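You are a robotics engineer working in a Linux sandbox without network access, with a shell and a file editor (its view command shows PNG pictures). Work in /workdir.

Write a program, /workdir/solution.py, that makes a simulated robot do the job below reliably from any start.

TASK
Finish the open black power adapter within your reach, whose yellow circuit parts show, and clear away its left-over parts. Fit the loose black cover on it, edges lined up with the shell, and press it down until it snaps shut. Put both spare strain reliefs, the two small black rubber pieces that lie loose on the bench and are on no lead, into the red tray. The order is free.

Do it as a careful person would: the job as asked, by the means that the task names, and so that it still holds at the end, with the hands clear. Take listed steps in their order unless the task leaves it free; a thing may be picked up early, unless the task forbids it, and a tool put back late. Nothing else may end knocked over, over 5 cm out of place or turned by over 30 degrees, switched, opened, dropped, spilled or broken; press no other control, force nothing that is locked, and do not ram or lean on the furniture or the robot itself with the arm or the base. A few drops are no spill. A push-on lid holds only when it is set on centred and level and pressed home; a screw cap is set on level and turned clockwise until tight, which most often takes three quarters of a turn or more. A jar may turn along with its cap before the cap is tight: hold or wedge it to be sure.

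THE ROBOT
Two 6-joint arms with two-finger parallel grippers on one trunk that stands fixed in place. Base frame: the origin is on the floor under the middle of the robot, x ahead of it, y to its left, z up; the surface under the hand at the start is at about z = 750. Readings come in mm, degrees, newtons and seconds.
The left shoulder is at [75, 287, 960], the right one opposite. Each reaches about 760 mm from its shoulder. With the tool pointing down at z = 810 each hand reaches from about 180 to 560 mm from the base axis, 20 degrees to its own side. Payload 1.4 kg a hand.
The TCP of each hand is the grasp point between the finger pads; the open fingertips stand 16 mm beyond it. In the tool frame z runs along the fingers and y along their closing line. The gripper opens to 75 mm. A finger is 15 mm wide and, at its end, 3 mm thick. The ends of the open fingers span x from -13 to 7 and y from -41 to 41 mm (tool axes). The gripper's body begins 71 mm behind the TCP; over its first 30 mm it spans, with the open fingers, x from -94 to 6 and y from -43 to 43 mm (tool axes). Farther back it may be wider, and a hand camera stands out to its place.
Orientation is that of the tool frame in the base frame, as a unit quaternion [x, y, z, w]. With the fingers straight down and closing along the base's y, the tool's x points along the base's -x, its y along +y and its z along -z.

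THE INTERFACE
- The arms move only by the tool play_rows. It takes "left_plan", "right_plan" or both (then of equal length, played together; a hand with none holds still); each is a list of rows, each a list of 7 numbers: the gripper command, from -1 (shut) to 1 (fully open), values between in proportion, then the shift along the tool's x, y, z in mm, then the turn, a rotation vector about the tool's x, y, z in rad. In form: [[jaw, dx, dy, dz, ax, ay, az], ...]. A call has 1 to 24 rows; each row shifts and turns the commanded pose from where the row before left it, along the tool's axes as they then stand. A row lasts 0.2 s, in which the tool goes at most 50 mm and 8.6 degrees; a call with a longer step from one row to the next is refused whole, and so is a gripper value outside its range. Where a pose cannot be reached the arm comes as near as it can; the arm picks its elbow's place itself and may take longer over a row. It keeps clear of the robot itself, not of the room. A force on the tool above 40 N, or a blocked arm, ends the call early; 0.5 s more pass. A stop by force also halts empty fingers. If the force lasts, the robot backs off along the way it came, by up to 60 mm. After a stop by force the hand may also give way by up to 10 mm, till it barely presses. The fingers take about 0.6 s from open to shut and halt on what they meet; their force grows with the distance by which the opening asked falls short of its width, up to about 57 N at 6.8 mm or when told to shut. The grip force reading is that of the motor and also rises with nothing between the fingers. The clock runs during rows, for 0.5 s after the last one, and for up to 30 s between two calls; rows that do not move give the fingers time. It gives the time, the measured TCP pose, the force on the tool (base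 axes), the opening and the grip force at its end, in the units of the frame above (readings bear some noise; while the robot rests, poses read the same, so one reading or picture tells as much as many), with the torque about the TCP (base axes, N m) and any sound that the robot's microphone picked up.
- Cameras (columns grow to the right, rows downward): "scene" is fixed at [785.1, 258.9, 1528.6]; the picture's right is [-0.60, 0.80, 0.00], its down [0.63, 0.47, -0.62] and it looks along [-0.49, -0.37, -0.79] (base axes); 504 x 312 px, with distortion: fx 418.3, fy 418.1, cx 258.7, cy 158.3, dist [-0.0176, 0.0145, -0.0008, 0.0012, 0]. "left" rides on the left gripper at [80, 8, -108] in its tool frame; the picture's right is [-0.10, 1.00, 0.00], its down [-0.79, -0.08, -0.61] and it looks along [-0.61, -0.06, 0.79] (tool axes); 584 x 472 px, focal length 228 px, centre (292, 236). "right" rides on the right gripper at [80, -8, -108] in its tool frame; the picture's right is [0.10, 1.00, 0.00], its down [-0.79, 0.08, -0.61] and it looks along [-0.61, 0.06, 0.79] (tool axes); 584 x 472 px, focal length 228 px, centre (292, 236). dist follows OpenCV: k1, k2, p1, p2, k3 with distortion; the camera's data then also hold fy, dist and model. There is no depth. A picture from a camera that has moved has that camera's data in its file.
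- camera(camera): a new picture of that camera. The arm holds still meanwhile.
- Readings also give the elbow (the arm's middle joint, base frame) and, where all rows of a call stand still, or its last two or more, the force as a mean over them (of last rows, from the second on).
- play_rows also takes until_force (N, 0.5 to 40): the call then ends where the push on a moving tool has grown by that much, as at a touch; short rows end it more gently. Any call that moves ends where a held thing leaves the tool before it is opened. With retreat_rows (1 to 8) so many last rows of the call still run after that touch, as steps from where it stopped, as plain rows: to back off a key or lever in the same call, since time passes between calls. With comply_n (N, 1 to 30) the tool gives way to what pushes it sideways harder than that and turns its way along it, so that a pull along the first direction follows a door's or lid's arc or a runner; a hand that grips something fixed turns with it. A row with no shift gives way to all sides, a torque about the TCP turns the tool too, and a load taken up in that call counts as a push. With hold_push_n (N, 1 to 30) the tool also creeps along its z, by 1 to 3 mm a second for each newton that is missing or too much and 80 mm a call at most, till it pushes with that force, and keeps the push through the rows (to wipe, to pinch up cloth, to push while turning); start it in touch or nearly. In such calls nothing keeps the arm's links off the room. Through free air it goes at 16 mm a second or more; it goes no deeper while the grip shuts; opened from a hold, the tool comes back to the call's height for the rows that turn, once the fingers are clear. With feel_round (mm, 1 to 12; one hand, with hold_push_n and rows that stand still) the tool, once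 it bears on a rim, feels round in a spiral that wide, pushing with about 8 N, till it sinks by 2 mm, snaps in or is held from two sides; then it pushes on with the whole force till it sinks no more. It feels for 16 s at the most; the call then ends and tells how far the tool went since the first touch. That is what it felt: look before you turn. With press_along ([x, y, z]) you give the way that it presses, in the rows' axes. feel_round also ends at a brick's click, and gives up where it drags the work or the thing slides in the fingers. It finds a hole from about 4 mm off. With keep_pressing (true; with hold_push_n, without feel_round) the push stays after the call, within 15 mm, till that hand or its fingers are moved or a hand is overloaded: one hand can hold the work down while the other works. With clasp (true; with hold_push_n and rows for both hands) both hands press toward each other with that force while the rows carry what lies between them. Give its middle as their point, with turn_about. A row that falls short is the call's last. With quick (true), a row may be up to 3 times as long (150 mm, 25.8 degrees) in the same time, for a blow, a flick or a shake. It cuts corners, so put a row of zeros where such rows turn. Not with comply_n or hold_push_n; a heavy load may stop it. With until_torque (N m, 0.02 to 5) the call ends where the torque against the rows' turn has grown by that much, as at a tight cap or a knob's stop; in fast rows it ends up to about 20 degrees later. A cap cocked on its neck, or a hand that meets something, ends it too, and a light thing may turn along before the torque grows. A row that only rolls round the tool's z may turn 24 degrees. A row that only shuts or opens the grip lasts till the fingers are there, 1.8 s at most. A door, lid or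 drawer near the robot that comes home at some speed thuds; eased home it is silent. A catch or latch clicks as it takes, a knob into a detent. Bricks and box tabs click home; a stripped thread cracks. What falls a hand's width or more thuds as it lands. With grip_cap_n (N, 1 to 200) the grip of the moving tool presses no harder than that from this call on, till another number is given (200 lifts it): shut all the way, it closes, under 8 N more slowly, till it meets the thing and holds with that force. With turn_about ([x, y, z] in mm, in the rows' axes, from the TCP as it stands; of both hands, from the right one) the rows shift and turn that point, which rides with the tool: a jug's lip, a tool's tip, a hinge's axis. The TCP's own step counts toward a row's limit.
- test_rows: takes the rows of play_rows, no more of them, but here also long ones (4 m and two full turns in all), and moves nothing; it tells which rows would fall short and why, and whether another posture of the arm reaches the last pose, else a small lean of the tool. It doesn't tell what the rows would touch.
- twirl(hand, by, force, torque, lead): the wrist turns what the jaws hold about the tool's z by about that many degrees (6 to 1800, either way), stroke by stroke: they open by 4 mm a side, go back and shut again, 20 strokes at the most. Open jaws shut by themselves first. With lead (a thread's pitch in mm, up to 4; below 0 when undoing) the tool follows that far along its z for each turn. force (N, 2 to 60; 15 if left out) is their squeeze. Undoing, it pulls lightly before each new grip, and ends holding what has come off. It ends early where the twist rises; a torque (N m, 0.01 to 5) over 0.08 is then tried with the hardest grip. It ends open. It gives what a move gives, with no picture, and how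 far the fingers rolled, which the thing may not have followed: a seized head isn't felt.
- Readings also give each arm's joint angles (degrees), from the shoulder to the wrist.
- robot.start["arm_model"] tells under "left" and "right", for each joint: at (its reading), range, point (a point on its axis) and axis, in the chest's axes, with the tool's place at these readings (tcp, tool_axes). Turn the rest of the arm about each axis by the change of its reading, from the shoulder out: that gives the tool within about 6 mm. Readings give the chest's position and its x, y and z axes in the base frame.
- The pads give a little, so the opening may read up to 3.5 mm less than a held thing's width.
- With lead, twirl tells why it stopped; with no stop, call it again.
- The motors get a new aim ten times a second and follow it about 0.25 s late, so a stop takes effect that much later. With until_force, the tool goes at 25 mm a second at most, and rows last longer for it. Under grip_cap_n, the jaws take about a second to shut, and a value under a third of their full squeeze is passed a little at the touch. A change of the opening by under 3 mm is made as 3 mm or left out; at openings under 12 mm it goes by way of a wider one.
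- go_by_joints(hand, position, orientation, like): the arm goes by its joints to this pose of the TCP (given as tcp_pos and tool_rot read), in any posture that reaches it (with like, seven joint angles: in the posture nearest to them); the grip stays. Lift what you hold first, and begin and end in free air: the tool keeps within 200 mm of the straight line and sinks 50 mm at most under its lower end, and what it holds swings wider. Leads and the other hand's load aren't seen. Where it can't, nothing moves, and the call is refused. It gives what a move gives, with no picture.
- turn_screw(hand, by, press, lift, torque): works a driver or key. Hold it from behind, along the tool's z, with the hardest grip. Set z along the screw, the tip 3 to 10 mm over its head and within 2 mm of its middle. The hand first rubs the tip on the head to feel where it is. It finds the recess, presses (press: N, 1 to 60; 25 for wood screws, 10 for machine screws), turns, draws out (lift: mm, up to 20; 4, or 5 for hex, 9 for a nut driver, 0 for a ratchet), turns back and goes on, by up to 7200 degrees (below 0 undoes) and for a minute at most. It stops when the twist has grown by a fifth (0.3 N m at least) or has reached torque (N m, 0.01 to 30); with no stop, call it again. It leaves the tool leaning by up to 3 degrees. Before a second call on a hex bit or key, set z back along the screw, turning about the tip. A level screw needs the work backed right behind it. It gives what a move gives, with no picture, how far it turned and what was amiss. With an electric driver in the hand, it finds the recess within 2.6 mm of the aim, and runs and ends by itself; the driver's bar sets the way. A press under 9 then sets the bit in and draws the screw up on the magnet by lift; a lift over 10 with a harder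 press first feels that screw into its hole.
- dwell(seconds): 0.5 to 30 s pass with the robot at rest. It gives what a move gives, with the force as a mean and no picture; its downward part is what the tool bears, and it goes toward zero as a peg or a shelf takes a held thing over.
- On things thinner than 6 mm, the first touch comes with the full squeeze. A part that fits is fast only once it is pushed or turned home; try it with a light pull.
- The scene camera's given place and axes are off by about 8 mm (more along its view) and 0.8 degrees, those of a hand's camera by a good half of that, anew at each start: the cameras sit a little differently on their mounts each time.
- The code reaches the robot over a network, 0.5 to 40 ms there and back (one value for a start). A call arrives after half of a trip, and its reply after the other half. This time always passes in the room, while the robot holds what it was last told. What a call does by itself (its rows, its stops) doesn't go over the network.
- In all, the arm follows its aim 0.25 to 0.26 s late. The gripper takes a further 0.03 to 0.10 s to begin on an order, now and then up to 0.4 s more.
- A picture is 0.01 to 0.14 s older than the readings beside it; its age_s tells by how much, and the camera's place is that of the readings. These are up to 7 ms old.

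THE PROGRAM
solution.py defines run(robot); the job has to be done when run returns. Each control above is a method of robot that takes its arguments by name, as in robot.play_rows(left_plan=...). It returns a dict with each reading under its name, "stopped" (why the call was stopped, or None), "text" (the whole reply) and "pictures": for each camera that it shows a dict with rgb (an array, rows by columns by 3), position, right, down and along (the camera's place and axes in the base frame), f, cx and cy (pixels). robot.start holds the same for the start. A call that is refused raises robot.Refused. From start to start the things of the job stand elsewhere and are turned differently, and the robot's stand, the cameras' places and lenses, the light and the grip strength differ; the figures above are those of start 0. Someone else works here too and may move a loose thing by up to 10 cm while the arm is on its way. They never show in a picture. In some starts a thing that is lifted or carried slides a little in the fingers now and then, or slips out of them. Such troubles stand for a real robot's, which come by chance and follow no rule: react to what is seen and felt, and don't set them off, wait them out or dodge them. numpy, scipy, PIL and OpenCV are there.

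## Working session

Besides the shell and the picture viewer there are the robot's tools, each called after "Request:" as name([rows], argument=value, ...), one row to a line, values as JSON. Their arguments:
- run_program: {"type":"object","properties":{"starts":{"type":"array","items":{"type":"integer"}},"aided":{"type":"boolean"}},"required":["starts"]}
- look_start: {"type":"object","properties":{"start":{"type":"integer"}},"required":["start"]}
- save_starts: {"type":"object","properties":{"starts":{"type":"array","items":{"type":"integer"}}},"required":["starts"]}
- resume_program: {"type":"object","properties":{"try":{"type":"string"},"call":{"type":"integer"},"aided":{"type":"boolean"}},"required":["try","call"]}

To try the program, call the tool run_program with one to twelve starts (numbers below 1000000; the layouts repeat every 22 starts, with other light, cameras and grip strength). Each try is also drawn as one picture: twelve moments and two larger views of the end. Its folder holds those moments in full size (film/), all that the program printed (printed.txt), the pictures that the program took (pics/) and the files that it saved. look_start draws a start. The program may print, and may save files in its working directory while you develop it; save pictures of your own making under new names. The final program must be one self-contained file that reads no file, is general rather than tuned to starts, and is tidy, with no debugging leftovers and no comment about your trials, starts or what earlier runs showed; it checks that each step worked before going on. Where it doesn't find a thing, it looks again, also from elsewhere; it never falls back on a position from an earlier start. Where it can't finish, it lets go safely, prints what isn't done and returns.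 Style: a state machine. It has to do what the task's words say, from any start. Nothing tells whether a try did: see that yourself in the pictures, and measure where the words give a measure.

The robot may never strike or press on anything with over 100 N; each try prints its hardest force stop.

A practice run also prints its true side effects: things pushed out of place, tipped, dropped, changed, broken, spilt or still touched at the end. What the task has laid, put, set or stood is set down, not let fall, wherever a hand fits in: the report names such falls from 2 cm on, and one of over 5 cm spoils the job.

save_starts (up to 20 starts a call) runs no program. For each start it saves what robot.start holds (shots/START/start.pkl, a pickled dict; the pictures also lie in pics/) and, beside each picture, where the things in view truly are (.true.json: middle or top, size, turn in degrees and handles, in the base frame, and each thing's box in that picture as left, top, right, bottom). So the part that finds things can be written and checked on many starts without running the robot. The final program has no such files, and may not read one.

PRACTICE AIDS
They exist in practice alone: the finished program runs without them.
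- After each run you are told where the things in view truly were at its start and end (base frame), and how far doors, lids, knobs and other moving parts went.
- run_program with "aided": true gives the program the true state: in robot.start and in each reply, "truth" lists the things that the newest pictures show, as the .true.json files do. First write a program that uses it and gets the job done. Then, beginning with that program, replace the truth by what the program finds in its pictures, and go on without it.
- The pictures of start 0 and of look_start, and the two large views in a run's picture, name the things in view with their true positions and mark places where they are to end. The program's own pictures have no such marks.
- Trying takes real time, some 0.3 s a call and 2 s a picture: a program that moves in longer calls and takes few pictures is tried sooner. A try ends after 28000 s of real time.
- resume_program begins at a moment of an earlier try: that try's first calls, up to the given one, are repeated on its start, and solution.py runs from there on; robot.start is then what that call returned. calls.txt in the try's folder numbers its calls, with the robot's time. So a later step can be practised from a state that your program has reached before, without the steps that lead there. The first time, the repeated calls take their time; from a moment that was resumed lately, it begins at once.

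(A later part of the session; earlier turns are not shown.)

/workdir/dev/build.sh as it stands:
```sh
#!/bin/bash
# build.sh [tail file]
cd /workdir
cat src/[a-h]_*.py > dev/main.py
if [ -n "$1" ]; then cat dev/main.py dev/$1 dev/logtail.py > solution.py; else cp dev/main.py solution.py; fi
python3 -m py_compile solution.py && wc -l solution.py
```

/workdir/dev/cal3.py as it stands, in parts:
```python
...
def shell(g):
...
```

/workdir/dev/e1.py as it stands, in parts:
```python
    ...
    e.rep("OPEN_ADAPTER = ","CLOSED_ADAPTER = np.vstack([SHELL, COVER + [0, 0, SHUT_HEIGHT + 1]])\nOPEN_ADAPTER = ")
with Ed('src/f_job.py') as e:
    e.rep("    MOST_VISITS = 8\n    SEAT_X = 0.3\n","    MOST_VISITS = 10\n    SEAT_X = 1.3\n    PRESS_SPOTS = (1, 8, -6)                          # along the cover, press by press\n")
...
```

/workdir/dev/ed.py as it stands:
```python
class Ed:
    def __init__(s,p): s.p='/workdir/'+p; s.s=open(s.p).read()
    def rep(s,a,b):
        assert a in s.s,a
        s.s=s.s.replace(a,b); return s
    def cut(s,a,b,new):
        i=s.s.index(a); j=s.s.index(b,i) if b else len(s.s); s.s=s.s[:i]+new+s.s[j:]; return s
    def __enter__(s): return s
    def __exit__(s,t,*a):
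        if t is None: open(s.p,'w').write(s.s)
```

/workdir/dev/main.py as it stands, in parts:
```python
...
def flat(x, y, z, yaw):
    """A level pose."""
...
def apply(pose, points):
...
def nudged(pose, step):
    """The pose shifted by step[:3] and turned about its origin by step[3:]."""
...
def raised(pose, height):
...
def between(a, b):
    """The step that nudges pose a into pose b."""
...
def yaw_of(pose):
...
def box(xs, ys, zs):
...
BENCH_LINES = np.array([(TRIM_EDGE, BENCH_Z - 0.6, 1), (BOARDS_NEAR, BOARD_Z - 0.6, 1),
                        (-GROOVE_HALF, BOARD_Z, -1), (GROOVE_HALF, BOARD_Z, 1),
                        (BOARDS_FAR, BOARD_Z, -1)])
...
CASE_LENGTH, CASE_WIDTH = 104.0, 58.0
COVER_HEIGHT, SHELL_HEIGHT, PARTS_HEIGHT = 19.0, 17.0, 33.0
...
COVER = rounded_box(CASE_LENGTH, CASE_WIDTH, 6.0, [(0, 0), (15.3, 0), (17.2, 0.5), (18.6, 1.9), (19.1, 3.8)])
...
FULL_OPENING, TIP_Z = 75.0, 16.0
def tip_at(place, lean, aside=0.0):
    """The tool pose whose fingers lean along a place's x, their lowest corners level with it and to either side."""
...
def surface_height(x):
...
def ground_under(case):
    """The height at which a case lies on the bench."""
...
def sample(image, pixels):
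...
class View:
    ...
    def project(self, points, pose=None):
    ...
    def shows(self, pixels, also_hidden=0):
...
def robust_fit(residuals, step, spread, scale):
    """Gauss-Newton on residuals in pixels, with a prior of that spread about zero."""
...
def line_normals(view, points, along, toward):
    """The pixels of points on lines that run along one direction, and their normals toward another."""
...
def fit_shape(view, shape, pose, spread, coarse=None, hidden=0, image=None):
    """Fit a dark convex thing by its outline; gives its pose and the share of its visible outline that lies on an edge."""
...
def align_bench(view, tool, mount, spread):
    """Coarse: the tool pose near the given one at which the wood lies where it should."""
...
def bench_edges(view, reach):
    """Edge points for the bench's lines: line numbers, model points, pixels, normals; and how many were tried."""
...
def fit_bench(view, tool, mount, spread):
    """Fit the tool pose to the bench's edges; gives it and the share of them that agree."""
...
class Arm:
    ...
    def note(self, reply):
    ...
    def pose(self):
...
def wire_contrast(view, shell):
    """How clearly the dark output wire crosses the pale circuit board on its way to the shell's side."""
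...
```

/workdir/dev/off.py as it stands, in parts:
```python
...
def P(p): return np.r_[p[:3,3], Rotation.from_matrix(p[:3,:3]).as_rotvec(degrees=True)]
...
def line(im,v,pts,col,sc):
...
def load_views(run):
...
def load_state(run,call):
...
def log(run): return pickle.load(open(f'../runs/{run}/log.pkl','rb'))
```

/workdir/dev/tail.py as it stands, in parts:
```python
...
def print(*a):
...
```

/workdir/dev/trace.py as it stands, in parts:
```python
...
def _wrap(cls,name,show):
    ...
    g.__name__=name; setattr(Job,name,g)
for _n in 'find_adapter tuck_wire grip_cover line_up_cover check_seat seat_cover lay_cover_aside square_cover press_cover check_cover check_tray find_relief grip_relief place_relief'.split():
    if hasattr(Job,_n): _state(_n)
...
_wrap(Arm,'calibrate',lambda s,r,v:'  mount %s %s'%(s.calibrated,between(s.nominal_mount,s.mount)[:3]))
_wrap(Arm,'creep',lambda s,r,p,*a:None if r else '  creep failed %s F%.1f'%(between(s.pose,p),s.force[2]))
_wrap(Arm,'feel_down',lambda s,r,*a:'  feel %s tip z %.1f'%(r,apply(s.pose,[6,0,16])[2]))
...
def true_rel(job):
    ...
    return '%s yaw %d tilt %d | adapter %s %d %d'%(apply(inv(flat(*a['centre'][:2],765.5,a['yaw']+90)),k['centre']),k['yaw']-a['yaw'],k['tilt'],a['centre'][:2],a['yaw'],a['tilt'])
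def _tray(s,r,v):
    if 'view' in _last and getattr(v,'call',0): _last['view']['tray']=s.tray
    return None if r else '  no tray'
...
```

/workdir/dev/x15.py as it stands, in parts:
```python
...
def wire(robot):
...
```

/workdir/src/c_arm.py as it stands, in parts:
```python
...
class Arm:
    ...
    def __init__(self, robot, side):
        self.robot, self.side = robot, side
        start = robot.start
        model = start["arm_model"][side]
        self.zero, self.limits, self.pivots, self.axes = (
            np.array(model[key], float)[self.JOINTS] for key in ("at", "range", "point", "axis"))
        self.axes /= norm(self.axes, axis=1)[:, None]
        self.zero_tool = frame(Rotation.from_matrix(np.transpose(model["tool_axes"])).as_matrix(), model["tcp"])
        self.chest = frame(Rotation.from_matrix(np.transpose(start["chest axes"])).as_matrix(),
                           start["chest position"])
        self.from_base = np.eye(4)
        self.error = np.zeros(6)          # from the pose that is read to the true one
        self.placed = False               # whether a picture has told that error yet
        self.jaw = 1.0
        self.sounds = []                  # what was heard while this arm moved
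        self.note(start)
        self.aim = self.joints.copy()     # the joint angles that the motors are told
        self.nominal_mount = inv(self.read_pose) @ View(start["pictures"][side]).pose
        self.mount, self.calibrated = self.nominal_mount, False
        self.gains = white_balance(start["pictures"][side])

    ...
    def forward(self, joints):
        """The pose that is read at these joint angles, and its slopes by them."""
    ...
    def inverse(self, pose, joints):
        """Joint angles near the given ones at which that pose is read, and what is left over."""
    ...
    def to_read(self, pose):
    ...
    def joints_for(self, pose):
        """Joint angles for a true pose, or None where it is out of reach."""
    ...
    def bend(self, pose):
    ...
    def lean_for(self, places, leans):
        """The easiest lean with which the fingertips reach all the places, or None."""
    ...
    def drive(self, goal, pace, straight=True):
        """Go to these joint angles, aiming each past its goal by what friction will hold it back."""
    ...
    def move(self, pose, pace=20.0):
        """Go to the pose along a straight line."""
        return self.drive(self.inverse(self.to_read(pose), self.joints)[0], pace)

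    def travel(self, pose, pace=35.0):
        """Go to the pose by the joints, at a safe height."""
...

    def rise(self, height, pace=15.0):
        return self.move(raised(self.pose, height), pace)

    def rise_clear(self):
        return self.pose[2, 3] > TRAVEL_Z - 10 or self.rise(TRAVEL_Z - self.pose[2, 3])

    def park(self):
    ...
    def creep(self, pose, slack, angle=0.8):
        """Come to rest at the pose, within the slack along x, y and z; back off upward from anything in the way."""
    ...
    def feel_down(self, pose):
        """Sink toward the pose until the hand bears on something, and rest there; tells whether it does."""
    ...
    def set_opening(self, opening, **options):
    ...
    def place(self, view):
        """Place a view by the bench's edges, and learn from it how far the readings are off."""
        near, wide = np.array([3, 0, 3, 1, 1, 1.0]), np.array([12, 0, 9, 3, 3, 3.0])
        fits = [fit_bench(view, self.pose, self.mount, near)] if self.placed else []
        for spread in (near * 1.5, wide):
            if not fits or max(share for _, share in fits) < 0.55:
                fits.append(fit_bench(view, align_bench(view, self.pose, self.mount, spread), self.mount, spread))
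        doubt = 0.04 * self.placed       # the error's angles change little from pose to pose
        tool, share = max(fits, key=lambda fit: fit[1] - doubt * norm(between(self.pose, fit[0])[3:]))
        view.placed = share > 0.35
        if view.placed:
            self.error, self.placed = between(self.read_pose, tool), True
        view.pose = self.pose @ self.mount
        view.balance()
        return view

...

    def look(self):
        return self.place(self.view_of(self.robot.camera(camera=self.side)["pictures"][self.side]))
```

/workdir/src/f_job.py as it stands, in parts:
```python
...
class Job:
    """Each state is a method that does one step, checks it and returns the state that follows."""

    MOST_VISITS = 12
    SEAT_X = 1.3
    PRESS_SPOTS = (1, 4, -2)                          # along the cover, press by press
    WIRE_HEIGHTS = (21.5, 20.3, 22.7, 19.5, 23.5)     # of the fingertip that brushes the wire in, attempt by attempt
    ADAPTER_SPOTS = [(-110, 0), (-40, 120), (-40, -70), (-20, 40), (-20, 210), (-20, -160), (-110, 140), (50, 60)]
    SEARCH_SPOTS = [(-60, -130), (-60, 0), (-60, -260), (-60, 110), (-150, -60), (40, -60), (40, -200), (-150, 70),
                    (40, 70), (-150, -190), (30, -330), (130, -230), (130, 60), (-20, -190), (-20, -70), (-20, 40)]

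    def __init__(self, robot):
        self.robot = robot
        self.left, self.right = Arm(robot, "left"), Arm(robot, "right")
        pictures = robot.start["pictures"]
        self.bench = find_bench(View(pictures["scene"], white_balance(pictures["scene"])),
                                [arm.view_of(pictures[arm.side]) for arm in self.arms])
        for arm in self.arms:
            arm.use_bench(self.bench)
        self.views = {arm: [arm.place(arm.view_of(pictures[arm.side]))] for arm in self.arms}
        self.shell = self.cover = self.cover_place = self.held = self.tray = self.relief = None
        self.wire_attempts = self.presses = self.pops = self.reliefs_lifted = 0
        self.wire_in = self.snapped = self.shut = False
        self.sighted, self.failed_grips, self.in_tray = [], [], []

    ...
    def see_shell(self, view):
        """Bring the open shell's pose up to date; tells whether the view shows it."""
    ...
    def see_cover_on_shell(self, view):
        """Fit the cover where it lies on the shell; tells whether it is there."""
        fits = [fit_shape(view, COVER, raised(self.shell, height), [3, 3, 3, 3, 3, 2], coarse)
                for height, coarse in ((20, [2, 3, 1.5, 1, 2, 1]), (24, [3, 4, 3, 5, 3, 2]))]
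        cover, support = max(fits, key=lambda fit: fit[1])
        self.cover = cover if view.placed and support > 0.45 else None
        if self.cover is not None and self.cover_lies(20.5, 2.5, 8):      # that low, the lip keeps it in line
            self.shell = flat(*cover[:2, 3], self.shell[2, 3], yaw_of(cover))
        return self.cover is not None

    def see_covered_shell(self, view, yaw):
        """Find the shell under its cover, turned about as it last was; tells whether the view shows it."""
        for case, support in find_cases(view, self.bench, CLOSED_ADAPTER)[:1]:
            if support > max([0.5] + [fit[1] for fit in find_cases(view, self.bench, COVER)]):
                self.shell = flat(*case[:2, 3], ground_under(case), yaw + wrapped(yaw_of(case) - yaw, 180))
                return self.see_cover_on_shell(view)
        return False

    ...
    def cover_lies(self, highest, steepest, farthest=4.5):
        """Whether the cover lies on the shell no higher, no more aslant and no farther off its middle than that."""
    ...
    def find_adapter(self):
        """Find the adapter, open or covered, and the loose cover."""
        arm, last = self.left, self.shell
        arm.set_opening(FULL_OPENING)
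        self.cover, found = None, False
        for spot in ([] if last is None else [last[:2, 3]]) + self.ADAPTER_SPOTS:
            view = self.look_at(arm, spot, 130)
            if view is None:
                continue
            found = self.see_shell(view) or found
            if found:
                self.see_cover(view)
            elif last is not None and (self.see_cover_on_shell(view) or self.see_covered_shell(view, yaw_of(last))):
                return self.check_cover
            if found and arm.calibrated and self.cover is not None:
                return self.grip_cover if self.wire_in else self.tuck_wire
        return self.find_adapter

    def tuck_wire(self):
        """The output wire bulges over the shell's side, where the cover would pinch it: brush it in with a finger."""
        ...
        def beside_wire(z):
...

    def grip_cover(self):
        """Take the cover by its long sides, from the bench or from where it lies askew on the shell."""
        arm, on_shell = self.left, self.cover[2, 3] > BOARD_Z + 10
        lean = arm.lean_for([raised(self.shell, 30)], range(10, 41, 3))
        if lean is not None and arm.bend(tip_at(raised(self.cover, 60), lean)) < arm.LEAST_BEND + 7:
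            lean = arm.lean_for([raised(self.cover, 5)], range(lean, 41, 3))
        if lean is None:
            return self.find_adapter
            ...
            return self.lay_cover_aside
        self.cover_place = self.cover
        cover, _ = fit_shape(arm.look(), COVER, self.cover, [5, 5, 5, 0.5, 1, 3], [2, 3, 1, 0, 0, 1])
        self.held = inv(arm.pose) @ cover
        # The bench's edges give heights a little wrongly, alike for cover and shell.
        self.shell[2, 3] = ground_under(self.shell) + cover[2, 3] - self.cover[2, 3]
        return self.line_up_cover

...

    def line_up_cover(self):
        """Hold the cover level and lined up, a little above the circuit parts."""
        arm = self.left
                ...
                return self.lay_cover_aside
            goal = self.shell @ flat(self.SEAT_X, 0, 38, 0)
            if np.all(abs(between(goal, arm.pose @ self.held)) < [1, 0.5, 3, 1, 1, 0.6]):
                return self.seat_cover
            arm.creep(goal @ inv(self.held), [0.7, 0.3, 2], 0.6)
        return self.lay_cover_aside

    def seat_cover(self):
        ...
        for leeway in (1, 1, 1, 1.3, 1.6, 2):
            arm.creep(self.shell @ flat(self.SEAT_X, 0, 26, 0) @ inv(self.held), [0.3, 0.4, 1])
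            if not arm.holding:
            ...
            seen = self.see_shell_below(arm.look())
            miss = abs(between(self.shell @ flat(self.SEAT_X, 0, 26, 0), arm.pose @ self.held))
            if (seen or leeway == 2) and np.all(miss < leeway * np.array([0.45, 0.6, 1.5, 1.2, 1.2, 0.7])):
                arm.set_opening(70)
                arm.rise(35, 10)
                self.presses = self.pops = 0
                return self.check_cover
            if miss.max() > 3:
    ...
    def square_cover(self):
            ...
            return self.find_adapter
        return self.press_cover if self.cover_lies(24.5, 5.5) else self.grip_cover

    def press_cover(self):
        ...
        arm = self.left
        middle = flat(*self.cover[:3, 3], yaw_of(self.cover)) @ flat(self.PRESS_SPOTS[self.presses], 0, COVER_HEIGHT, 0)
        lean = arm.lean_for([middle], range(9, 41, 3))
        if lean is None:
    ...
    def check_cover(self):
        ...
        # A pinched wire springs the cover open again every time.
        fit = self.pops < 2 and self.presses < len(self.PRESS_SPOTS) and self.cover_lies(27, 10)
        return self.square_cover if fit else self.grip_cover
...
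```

View /workdir/view/m.png

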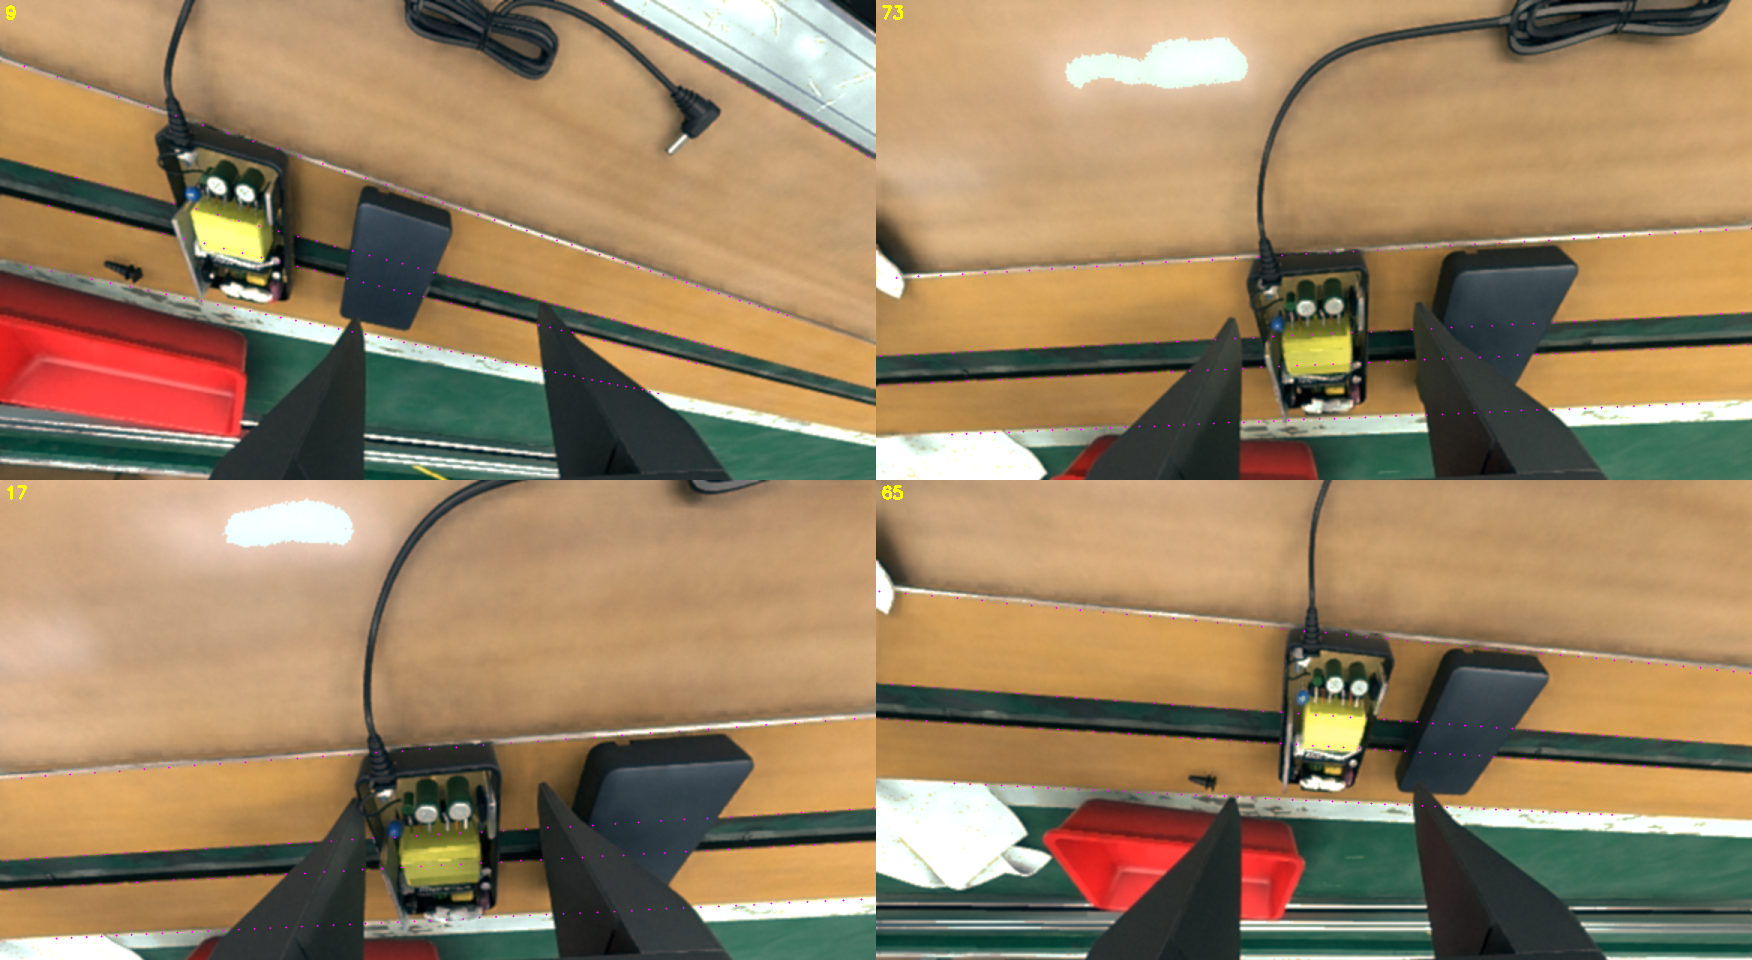

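```bash
cd /workdir/dev; cat > t69.py <<'E'
from off import *
import main,re
RUNS='054_start45 054_start46 054_start47 054_start48 054_start50 058_start45 058_start49 058_start50 058_start51 058_start52 058_start54'.split()
D=[]
for run in RUNS:
    c=[int(m) for m in re.findall(r'== line_up_cover #(\d+)',open(f'../runs/{run}/trace.txt').read())][0]
    J,A=load_state(run,c); W=load_views(run); D.append((run,J,A[0],[v for v in W if v.call==c][0],W[:3]))
base=main.BENCH_LINES.copy()
def trial(name,lines):
    main.BENCH_LINES=np.array(lines); Z=[]
    for run,J,arm,v,first in D:
        tool=v.tool
        for k in range(3): tool,share=fit_bench(v,tool,arm.mount,np.array([3,0,3,1,1,1.]))
        v.pose=tool@arm.mount
        cov,s=fit_shape(v,COVER,J['cover'],[5,5,5,0.5,3,3],[2,3,1,0,0,1]); Z.append((cov[2,3]-756,P(cov)[4],share))
    Z=np.array(Z); print(name,'\n z',Z[:,0],'\n p',Z[:,1],'\n s',np.int32(Z[:,2]*100))
trial('base',base)
b=base.copy(); b[1,1]=756
trial('two',np.vstack([b,[-66,750,-1]]))
b=base.copy(); b[1,1]=755.7
trial('two-',np.vstack([b,[-66,750.3,-1]]))
E
python3 t69.py
```

```text
base 
 z [3.3 1.3 0.3 0.1 1.1 2.2 3.3 1.  1.1 1.8 0.6] 
 p [-0.5 -0.2 -0.   0.   0.1 -0.9  2.   0.2 -0.2  0.3  0. ] 
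 s [54 59 61 70 59 54 63 59 61 68 58]
two 
 z [-0.3  0.  -0.9 -0.3  4.1  0.8  3.3  4.  -0.2  1.5  3.4] 
 p [-0.5 -0.4 -0.4 -0.1  0.9 -1.2  2.   1.  -0.4  0.2  0.8] 
 s [44 50 50 73 52 44 64 52 50 73 52]
two- 
 z [ 2.7  0.7 -0.3 -0.5  3.5  1.4  2.7  3.5  0.5  1.3  2.9] 
 p [-0.5 -0.3 -0.2 -0.2  0.8 -1.1  1.7  0.9 -0.3  0.   0.6] 
 s [45 49 50 74 52 45 64 52 50 74 52]
```

```bash
cd /workdir/dev; cat > t70.py <<'E'
from off import *
np.set_printoptions(precision=0,linewidth=220)
for a in sys.argv[1:]:
    run,c=a.split(':'); v=[v for v in load_views(run) if v.call==int(c)][0]; raw=np.float32(log(run)[int(c)][2]['pictures']['left']['rgb'])
    print(a,v.pose[:3,3])
    for k in (1,2,3,4):
        x,z,side=BENCH_LINES[k]; pts=box([x],v.middle+np.r_[-230:-100:3,100:230:3],[z])
        px,n=line_normals(v,pts,[0,1,0],[side,0,0]); ok=v.shows(px,v.near_tray); px,n=px[ok],n[ok]
        off=np.arange(-6,5.1,1.0); L=px[:,None]+off[:,None]*n[:,None]
        R=np.median(sample(raw,L),0); print(' line',k,'r',R[:,0],'b',R[:,2],'\n        w',np.median(sample(v.warmth,L),0))
E
python3 t70.py 058_start49:645 058_start50:71
```

```text
058_start49:645 [-127.  111.  853.]
 line 1 r [ 84.  82.  84.  94. 113. 117. 102. 104. 106. 106. 107. 106.] b [124. 135. 172. 207. 236. 236. 187. 152. 137. 126. 128. 128.] 
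        w [ 64.  55.  37.  34.  31.  41.  76.  86. 109. 120. 121. 120.]
 line 2 r [ 23.  23.  23.  23.  23.  37.  74. 103. 104. 103. 103. 104.] b [ 91.  92.  91.  91.  87.  86. 111. 128. 125. 122. 122. 121.] 
        w [-18. -19. -19. -17. -13.  10.  69. 113. 116. 116. 116. 117.]
 line 3 r [ 23.   8.   7.   8.   7.  25.  67.  95. 100.  99. 100. 100.] b [ 69.  40.  30.  29.  28.  48.  87. 116. 120. 118. 121. 122.] 
        w [ -4.  -6.  -5.  -4.  -6.  16.  69. 105. 114. 114. 119. 120.]
 line 4 r [124. 121. 122. 124. 124. 128. 132. 112. 100. 104. 109. 110.] b [255. 254. 255. 255. 255. 255. 247. 199. 147. 131. 127. 125.] 
        w [ -7.  -7.  -7.  -7.  -7.  -7.  33.  81.  93. 114. 124. 127.]
058_start50:71 [-138.  213.  855.]
 line 1 r [125. 122. 134. 160. 214. 234. 184. 160. 169. 171. 172. 171.] b [ 73.  87. 117. 155. 207. 212. 133.  84.  78.  77.  77.  78.] 
        w [ 61.  45.  25.  13.  16.  30.  61.  91. 106. 110. 109. 109.]
 line 2 r [ 41.  40.  39.  39.  40.  43.  85. 158. 164. 163. 164. 164.] b [51. 52. 51. 53. 50. 37. 46. 86. 74. 68. 69. 69.] 
        w [-13. -13. -13. -12.  -7.  10.  47.  87. 109. 114. 114. 113.]
 line 3 r [ 15.  17.  18.  19.  19.  29.  97. 154. 164. 162. 161. 161.] b [12. 11. 12. 12.  8.  6. 53. 83. 79. 71. 71. 72.] 
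        w [  4.   7.   8.   8.  13.  27.  56.  85. 101. 107. 108. 108.]
 line 4 r [176. 176. 177. 180. 183. 197. 169. 147. 158. 160. 159. 158.] b [185. 184. 186. 187. 189. 188. 128.  77.  74.  73.  72.  71.] 
        w [ -3.  -3.  -3.  -3.   0.  16.  49.  83. 101. 105. 104. 103.]
```

```bash
cd /workdir/dev; cat > t71.py <<'E'
from off import *
import main,re
RUNS='054_start45 054_start46 054_start47 054_start48 054_start50 058_start45 058_start49 058_start50 058_start51 058_start52 058_start54'.split()
D=[]
for run in RUNS:
    c=[int(m) for m in re.findall(r'== line_up_cover #(\d+)',open(f'../runs/{run}/trace.txt').read())][0]
    J,A=load_state(run,c); W=load_views(run); D.append((run,J,A[0],[v for v in W if v.call==c][0],W[:3]))
def fit_bench2(view,tool,mount,spread,sg):
    step=np.zeros(7)
    for reach in (4,2,2):
        view.pose=nudged(tool,step[:6])@mount
        lines,points,edges,normals,tried=bench_edges(view,reach)
        def res(t): return np.sum((view.project(points,nudged(tool,t[:6])@mount)-edges)*normals,axis=1)-t[6]*sg[lines]
        step=robust_fit(res,step,np.r_[spread,1],reach/2.5)
    return nudged(tool,step[:6]),step[6]
def trial(sg):
    Z=[]
    for run,J,arm,v,first in D:
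        tool=v.tool
        for k in range(3): tool,g=fit_bench2(v,tool,arm.mount,np.array([3,0,3,1,1,1.]),np.array(sg))
        v.pose=tool@arm.mount
        cov,s=fit_shape(v,COVER,J['cover'],[5,5,5,0.5,3,3],[2,3,1,0,0,1]); Z.append((cov[2,3]-756,P(cov)[4],g))
    Z=np.array(Z); print(sg,'\n z',Z[:,0],'\n p',Z[:,1],'\n g',np.int32(Z[:,2]*100))
for sg in ([0,-1,1,1,-1],[0,0,1,1,-1],[0,-1,1,1,0],[0,-2,1,1,-2]): trial(sg)
E
python3 t71.py
```

```text
[0, -1, 1, 1, -1] 
 z [4.2 1.5 0.9 0.1 1.  2.9 3.6 0.9 1.8 1.7 0.8] 
 p [-0.4  0.1  0.4 -0.  -0.  -0.5  2.4  0.1  0.4  0.   0.3] 
 g [ 29  14  27   0  -9  30  30 -10  34 -19  21]
[0, 0, 1, 1, -1] 
 z [4.3 1.8 1.2 0.1 0.9 2.9 4.  0.8 2.2 1.5 1. ] 
 p [-0.4  0.1  0.5 -0.  -0.  -0.6  2.6  0.1  0.4 -0.   0.4] 
 g [ 24  14  25   0  -9  23  30  -9  33 -18  20]
[0, -1, 1, 1, 0] 
 z [3.4 1.3 0.3 0.1 1.1 2.3 3.2 1.  1.  1.9 0.5] 
 p [-0.5 -0.1 -0.   0.   0.1 -0.8  2.1  0.2 -0.1  0.2  0.1] 
 g [ 29  12  24   0  -9  32  26  -8  29 -17  17]
[0, -2, 1, 1, -2] 
 z [4.5 1.8 1.1 0.1 0.9 2.8 3.8 0.9 2.1 1.7 1. ] 
 p [-0.3  0.3  0.7 -0.  -0.1 -0.4  2.8  0.   0.8 -0.2  0.6] 
 g [ 26  19  32   0 -12  23  40 -12  41 -22  25]
```

```bash
cd /workdir/dev; cat > t72.py <<'E'
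from off import *
import re
for run in sys.argv[1:]:
    W=load_views(run); L=log(run); c=int(re.findall(r'== tuck_wire #(\d+)',open(f'../runs/{run}/trace.txt').read())[0]); J,A=load_state(run,c); arm=A[0]; out=[]
    for v in [J0 for J0 in W if J0.side=='left'][:22]:
        i=v.call-1
        while L[i][0]=='camera': i-=1
        arm.note(L[i][2]); e=between(arm.read_pose,v.tool); lines=bench_edges(v,2)[0]
        out.append('%.1f%s'%(e[4],'*' if (lines==0).sum()>15 else ''))
    print(run,' '.join(out))
E
python3 t72.py 054_start45 054_start46 054_start47 054_start48 054_start50 058_start45 058_start49 058_start50 058_start51 058_start52 058_start54
```

```text
bash: 10727 Killed                     python3 t72.py 054_start45 054_start46 054_start47 054_start48 054_start50 058_start45 058_start49 058_start50 058_start51 058_start52 058_start54
```

```bash
cd /workdir/dev; free -g | head -2; du -sh ../runs; df -h /workdir | tail -1; for r in 054_start45 054_start46 054_start47 054_start48 054_start50 058_start45 058_start49 058_start51 058_start52 058_start54; do python3 t72.py $r; done
```

```text
               total        used        free      shared  buff/cache   available
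Mem:               3           0           3           0           0           3
8.0G	../runs
/dev/vda        252G   11G   71G  14% /
054_start45 -0.3* 0.4* 0.6 1.4 1.4 1.2 1.2 1.2 1.3 1.5 1.5 1.6 1.4 1.3 1.3 1.3 1.2 1.3 1.3 1.2 1.1 1.4
054_start46 -2.9* -2.5* -2.8 -2.3 -2.2 -2.1 -2.1 -2.1 -2.0 -1.6 -1.4 -1.5 -2.1 -2.2 -2.1 -2.2 -2.1 -2.2 -2.2 -2.2
054_start47 0.8* 1.6* 1.5 1.6 1.6 1.8 1.8 1.8 1.9 1.9 1.8 1.9 1.9 1.8 1.8 1.8 1.8 1.7 1.7
054_start48 0.8* 1.5* 1.6 2.1 2.2 2.2 2.2 2.2 2.2 1.9 1.9 2.1 2.0 1.9 1.9 1.9 1.9 1.9 1.9 2.0 2.0 2.0
054_start50 1.6* 1.9* 2.5 2.7 2.7 2.7 2.7 2.8 2.8 2.8 2.8 2.7 2.5 2.6 2.6 2.6 2.6 2.6 2.7 2.8 2.4
058_start45 -0.3* 0.4* 0.6 1.4 1.6 1.3 1.3 1.2 1.4 1.5 1.5 1.6 1.5 1.3 1.4 1.4 1.3 1.3 1.2 1.3 1.2 1.2
058_start49 4.7* 4.9* 5.1 4.7 4.8 5.3 5.9 6.0 6.1 6.7 5.2* 5.6 5.8 6.0 5.9 5.9 6.2 7.1 6.7 6.6 6.4 7.2
058_start51 -2.7* -2.2* -1.6 -1.1 -0.9 -1.0 -1.1 -1.1 -0.9 -1.1 -1.1 -0.9 -1.0 -1.1 -1.1 -1.1 -1.1 -1.1 -1.1 -1.2 -1.2 -1.2
058_start52 -2.6* -1.8* -2.1 -1.9 -1.9 -1.8 -1.8 -1.8 -1.8 -1.8 -1.6 -1.4 -1.8 -1.9 -1.7 -1.4 -1.3 -1.7 -1.8 -1.8 -1.8 -1.8
058_start54 -3.3* -3.1* -2.5 -2.6 -2.4 -2.2 -2.2 -2.2 -2.1 -2.0 -1.9 -1.8 -2.1 -2.2 -2.2 -2.2 -2.2 -2.2 -2.5 -2.3 -2.4 -2.3
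```

```bash
cd /workdir/dev; python3 - <<'E'
from ed import Ed
with Ed('src/c_arm.py') as e:
    e.rep('''        self.placed = False               # whether a picture has told that error yet
''','''        self.placed = False               # whether a picture has told that error yet
        self.overrating = 0.0             # how much too high the pictures put the hand
''')
    e.rep('''        """Go to the pose along a straight line."""
        return self.drive(self.inverse(self.to_read(pose), self.joints)[0], pace)
''','''        """Go to the pose along a straight line, if it is within reach."""
        goal, miss = self.inverse(self.to_read(pose), self.joints)
        return miss < 1 and self.drive(goal, pace)
''')
    e.rep('''    def rise(self, height, pace=15.0):
        return self.move(raised(self.pose, height), pace)
''','''    def rise(self, height, pace=15.0):
        """Go straight up, or by the shoulder alone where the arm is too stretched for that."""
        if self.joints_for(raised(self.pose, height)) is not None:
            return self.move(raised(self.pose, height), pace)
        return self.drive(self.joints + np.eye(6)[1] * height / self.forward(self.joints)[1][2, 1], pace, False)
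''')
    e.rep('''        fits = [fit_bench(view, self.pose, self.mount, near)] if self.placed else []
        for spread in (near * 1.5, wide):
            if not fits or max(share for _, share in fits) < 0.55:
                fits.append(fit_bench(view, align_bench(view, self.pose, self.mount, spread), self.mount, spread))
''','''        guess = raised(self.pose, self.overrating)
        fits = [fit_bench(view, guess, self.mount, near)] if self.placed else []
        for spread in (near * 1.5, wide):
            if not fits or max(share for _, share in fits) < 0.55:
                fits.append(fit_bench(view, align_bench(view, guess, self.mount, spread), self.mount, spread))
''')
    e.rep('''self.error, self.placed = between(self.read_pose, tool), True''','''self.error, self.placed = between(self.read_pose, raised(tool, -self.overrating)), True''')
    e.rep('''    def look(self):
''','''    def gauge(self):
        """With a fingertip on the bench, learn how much too high the pictures put the hand; tells whether it could."""
        placed = self.look().placed
        tips = apply(self.pose, box([6], (-self.opening / 2, self.opening / 2), [TIP_Z]))
        gap = np.min(tips[:, 2] - surface_height(tips[:, 0]))
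        if placed and abs(gap) < 5.5:
            self.overrating += gap
            self.error[2] -= gap
        return placed and abs(gap) < 5.5

    def look(self):
''')
with Ed('src/f_job.py') as e:
    e.rep('''    SEAT_X = 1.3
    PRESS_SPOTS = (1, 4, -2)                          # along the cover, press by press
    WIRE_HEIGHTS = (21.5, 20.3, 22.7, 19.5, 23.5)     # of the fingertip that brushes the wire in, attempt by attempt
''','''    SEAT_OFFSETS = (-0.8, -2.3, 0.3, -3.3)            # along the shell, of the cover as it is let go, attempt by attempt
    WIRE_HEIGHTS = (20.5, 19.5, 21.5, 22.5)           # of the fingertip that brushes the wire in, attempt by attempt
''')
    e.rep('''        self.wire_attempts = self.presses = self.pops = self.reliefs_lifted = 0
        self.wire_in = self.snapped = self.shut = False
''','''        self.wire_attempts = self.seatings = self.presses = self.pops = self.reliefs_lifted = 0
        self.gauged = self.wire_in = self.snapped = self.shut = False
''')
    e.rep('''return self.grip_cover if self.wire_in else self.tuck_wire
        return self.find_adapter
''','''return self.grip_cover if self.wire_in else self.approach_shell
        return self.find_adapter
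''')
    e.cut('''    def tuck_wire(self):''','''    def grip_cover(self):''','''    def beside_wire(self, x, y, z):
        """The open hand's pose with one fingertip at this spot of the shell, on the side of the output wire."""
        return tip_at(self.shell @ flat(x + self.lean / 4, y, z, 0), self.lean, FULL_OPENING / 2)

    def approach_shell(self):
        """Bring the open hand over the end of the shell where the lead comes out."""
        arm = self.left
        self.lean = arm.lean_for([self.shell @ flat(-43, 6, 20, 0)], range(6, 40, 3))
        arm.set_opening(FULL_OPENING, grip_cap_n=200)
        if self.lean is None or not (arm.travel(self.beside_wire(-45, -33, 75)) and self.see_shell(arm.look())):
            return self.find_adapter
        return self.tuck_wire if self.gauged else self.gauge_height

    def gauge_height(self):
        """The bench's edges give heights a little wrongly: touch it astride the shell to learn by how much."""
        arm = self.left
        if not (arm.move(self.beside_wire(-38, -37, 42)) and self.see_shell(arm.look())):
            return self.find_adapter
        arm.move(self.beside_wire(-38, -37, 10), 8)
        self.gauged = arm.feel_down(self.beside_wire(-38, -37, -10)) and arm.gauge()
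        arm.rise(40, 10)
        return self.tuck_wire

    def tuck_wire(self):
        """The output wire bulges over the shell's side, where the cover would pinch it: brush it in with a finger."""
        arm, height = self.left, self.WIRE_HEIGHTS[self.wire_attempts % len(self.WIRE_HEIGHTS)]
        view = arm.move(self.beside_wire(-45, -31, 42), 10) and arm.look()
        if not (view and self.see_shell(view)):
            return self.find_adapter
        self.wire_in = self.brushed and wire_contrast(view, self.shell) < 0.5
        if self.wire_in:
            return self.grip_cover
        self.wire_attempts += 1
        arm.move(self.beside_wire(-45, -31, height + 7), 8)
        for z in (height + 3, height, height):
            arm.creep(self.beside_wire(-45, -31, z), [1.5, 1, 0.5 if z == height else 1.5], 1.2)
            if not self.see_shell(arm.look()):
                return self.find_adapter
        arm.set_opening(48)
        arm.set_opening(FULL_OPENING)
        self.brushed = True
        return self.tuck_wire

''')
    e.rep('''self.gauged = self.wire_in = self.snapped = self.shut = False''','''self.gauged = self.brushed = self.wire_in = self.snapped = self.shut = False''')
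    e.rep('''self.shell = self.cover = self.cover_place = self.held = self.tray = self.relief = None''','''self.shell = self.cover = self.cover_place = self.held = self.lean = self.tray = self.relief = None''')
    e.rep('''        lean = arm.lean_for([raised(self.shell, 30)], range(10, 41, 3))
        if lean is not None and arm.bend(tip_at(raised(self.cover, 60), lean)) < arm.LEAST_BEND + 7:
            lean = arm.lean_for([raised(self.cover, 5)], range(lean, 41, 3))
''','''        if not on_shell:
            self.cover_place = self.cover
        lean = arm.lean_for([raised(self.shell, 30)], range(10, 41, 3))
        if lean is not None and arm.bend(tip_at(raised(self.cover_place, 60), lean)) < arm.LEAST_BEND + 7:
            lean = arm.lean_for([raised(self.cover_place, 5)], range(lean, 41, 3))
''')
    e.rep('''        self.cover_place = self.cover
        cover, _ = fit_shape(''','''        cover, _ = fit_shape(''')
    e.rep('''        # The bench's edges give heights a little wrongly, alike for cover and shell.
        self.shell[2, 3] = ground_under(self.shell) + cover[2, 3] - self.cover[2, 3]
''','''        # Whatever height and pitch the flat cover seems to have, the shell will seem to have too.
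        seeming = between(np.eye(4), inv(self.cover) @ cover) * [0, 0, 1, 0, 1, 0]
        self.shell = flat(*self.shell[:2, 3], ground_under(self.shell), yaw_of(self.shell)) @ nudged(np.eye(4), seeming)
''')
    e.rep('''            goal = self.shell @ flat(self.SEAT_X, 0, 38, 0)
            if np.all(abs(between(goal, arm.pose @ self.held)) < [1, 0.5, 3, 1, 1, 0.6]):
                return self.seat_cover
            arm.creep(goal @ inv(self.held), [0.7, 0.3, 2], 0.6)
''','''            if np.all(abs(between(self.over_seat(38), arm.pose @ self.held)) < [1.2, 0.5, 3, 1, 1, 0.6]):
                return self.seat_cover
            arm.creep(self.over_seat(38) @ inv(self.held), [0.8, 0.3, 2], 0.6)
''')
    e.rep('''    def line_up_cover(self):
''','''    def over_seat(self, height):
        """The cover's pose over the shell. It stays a little short, since from too far on it cannot slide back."""
        return self.shell @ flat(self.SEAT_OFFSETS[self.seatings % len(self.SEAT_OFFSETS)], 0, height, 0)

    def line_up_cover(self):
''')
    e.rep('''arm.creep(self.shell @ flat(self.SEAT_X, 0, 26, 0) @ inv(self.held), [0.3, 0.4, 1])''','''arm.creep(self.over_seat(26.5) @ inv(self.held), [0.6, 0.5, 1.2])''')
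    e.rep('''miss = abs(between(self.shell @ flat(self.SEAT_X, 0, 26, 0), arm.pose @ self.held))''','''miss = abs(between(self.over_seat(26.5), arm.pose @ self.held))''')
    e.rep('''np.array([0.45, 0.6, 1.5, 1.2, 1.2, 0.7])''','''np.array([0.8, 0.7, 1.7, 1.2, 1.2, 0.7])''')
    e.rep('''                self.presses = self.pops = 0
''','''                self.seatings += 1
                self.presses = self.pops = 0
''')
    e.rep('''        return self.press_cover if self.cover_lies(24.5, 5.5) else self.grip_cover
''','''        return self.slide_cover if self.cover_lies(27, 10, 6) else self.grip_cover

    def slide_cover(self):
        """Push the cover on by its end with the shut fingers, so that it drops into its seat."""
        arm = self.left
        end = flat(*self.cover[:2, 3], self.shell[2, 3], yaw_of(self.cover)) @ flat(-CASE_LENGTH / 2, 3, 32, 0)
        lean = arm.lean_for([end], range(15, 41, 3))
        if lean is None:
            return self.find_adapter
        touching = end @ flat(0.22 * lean - 15.5, 0, 0, 0)      # the fingers' slanted front stands that far ahead
        arm.set_opening(0, grip_cap_n=20)
        arm.move(tip_at(touching @ flat(-9, 0, 18, 0), lean))
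        arm.move(tip_at(touching @ flat(-9, 0, 0, 0), lean), 8)
        for x in (-2, 2, 6):
            arm.creep(tip_at(touching @ flat(x, 0, 0, 0), lean), [1.5, 3, 3], 2)
        arm.move(tip_at(touching @ flat(-2, 0, 25, 0), lean), 10)
        return self.press_cover
''')
    e.rep('''        middle = flat(*self.cover[:3, 3], yaw_of(self.cover)) @ flat(self.PRESS_SPOTS[self.presses], 0, COVER_HEIGHT, 0)
''','''        middle = flat(*self.cover[:3, 3], yaw_of(self.cover)) @ flat(4, 0, COVER_HEIGHT, 0)
''')
    e.rep('''self.presses < len(self.PRESS_SPOTS) and self.cover_lies(27, 10)''','''self.presses < 2 and self.cover_lies(27, 10, 10)''')
    e.rep('''        if self.cover is not None and self.cover_lies(20.5, 2.5, 8):      # that low, the lip keeps it in line
''','''        if self.cover is not None and self.cover_lies(20.5, 2.5, 15):      # that low, the lip keeps it in line
''')
    e.rep('''        fits = [fit_shape(view, COVER, raised(self.shell, height), [3, 3, 3, 3, 3, 2], coarse)
                for height, coarse in ((20, [2, 3, 1.5, 1, 2, 1]), (24, [3, 4, 3, 5, 3, 2]))]
''','''        fits = [fit_shape(view, COVER, raised(self.shell, height), [3, 3, 3, 3, 3, 2], coarse)
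                for height, coarse in ((19, [7, 4, 0.5, 0, 0, 1]), (20, [2, 3, 1.5, 1, 2, 1]), (24, [3, 4, 3, 5, 3, 2]))]
''')
with Ed('dev/trace.py') as e:
    e.rep("find_adapter tuck_wire grip_cover","find_adapter approach_shell gauge_height tuck_wire slide_cover grip_cover")
    e.rep("_wrap(Arm,'creep'","_wrap(Arm,'gauge',lambda s,r:'  gauge %s %.1f'%(r,s.overrating))\n_wrap(Arm,'creep'")
    e.rep("def _tray(s,r,v):","""def _after(s,r):
    s.robot.camera(camera='left'); return '  after %s'%true_rel(s)
_wrap(Job,'slide_cover',_after)
_wrap(Job,'grip_cover',lambda s,r:'  seeming %s'%P(s.shell))
def _tray(s,r,v):""")
E
./build.sh trace.py; grep -n "cover_place" ../src/f_job.py
```

```text
1739 solution.py
23:        self.shell = self.cover = self.cover_place = self.held = self.lean = self.tray = self.relief = None
210:            self.cover_place = self.cover
212:        if lean is not None and arm.bend(tip_at(raised(self.cover_place, 60), lean)) < arm.LEAST_BEND + 7:
213:            lean = arm.lean_for([raised(self.cover_place, 5)], range(lean, 41, 3))
297:        if self.carry_cover(self.cover_place):
298:            arm.move(raised(self.cover_place, 10) @ inv(self.held), 10)
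299:            arm.feel_down(raised(self.cover_place, -4) @ inv(self.held))
```

```bash
cd /workdir/dev; python3 - <<'E'
from ed import Ed
with Ed('src/f_job.py') as e:
    e.rep('''            elif last is not None and (self.see_cover_on_shell(view) or self.see_covered_shell(view, yaw_of(last))):''','''            elif self.held is not None and (self.see_cover_on_shell(view) or self.see_covered_shell(view)):''')
    e.rep('''        arm, last = self.left, self.shell
        arm.set_opening(FULL_OPENING)
        self.cover, found = None, False
        for spot in ([] if last is None else [last[:2, 3]]) + self.ADAPTER_SPOTS:''','''        arm = self.left
        arm.set_opening(FULL_OPENING)
        self.cover, found = None, False
        for spot in ([] if self.shell is None else [self.shell[:2, 3]]) + self.ADAPTER_SPOTS:''')
    e.rep('''    def see_covered_shell(self, view, yaw):
        """Find the shell under its cover, turned about as it last was; tells whether the view shows it."""
''','''    def see_covered_shell(self, view):
        """Find the shell under its cover, turned about as it last was; tells whether the view shows it."""
        yaw = yaw_of(self.shell)
''')
E
./build.sh trace.py; rm -rf ../runs/0[0-3]*/pics ../runs/04*/pics
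```

```text
1740 solution.py
```

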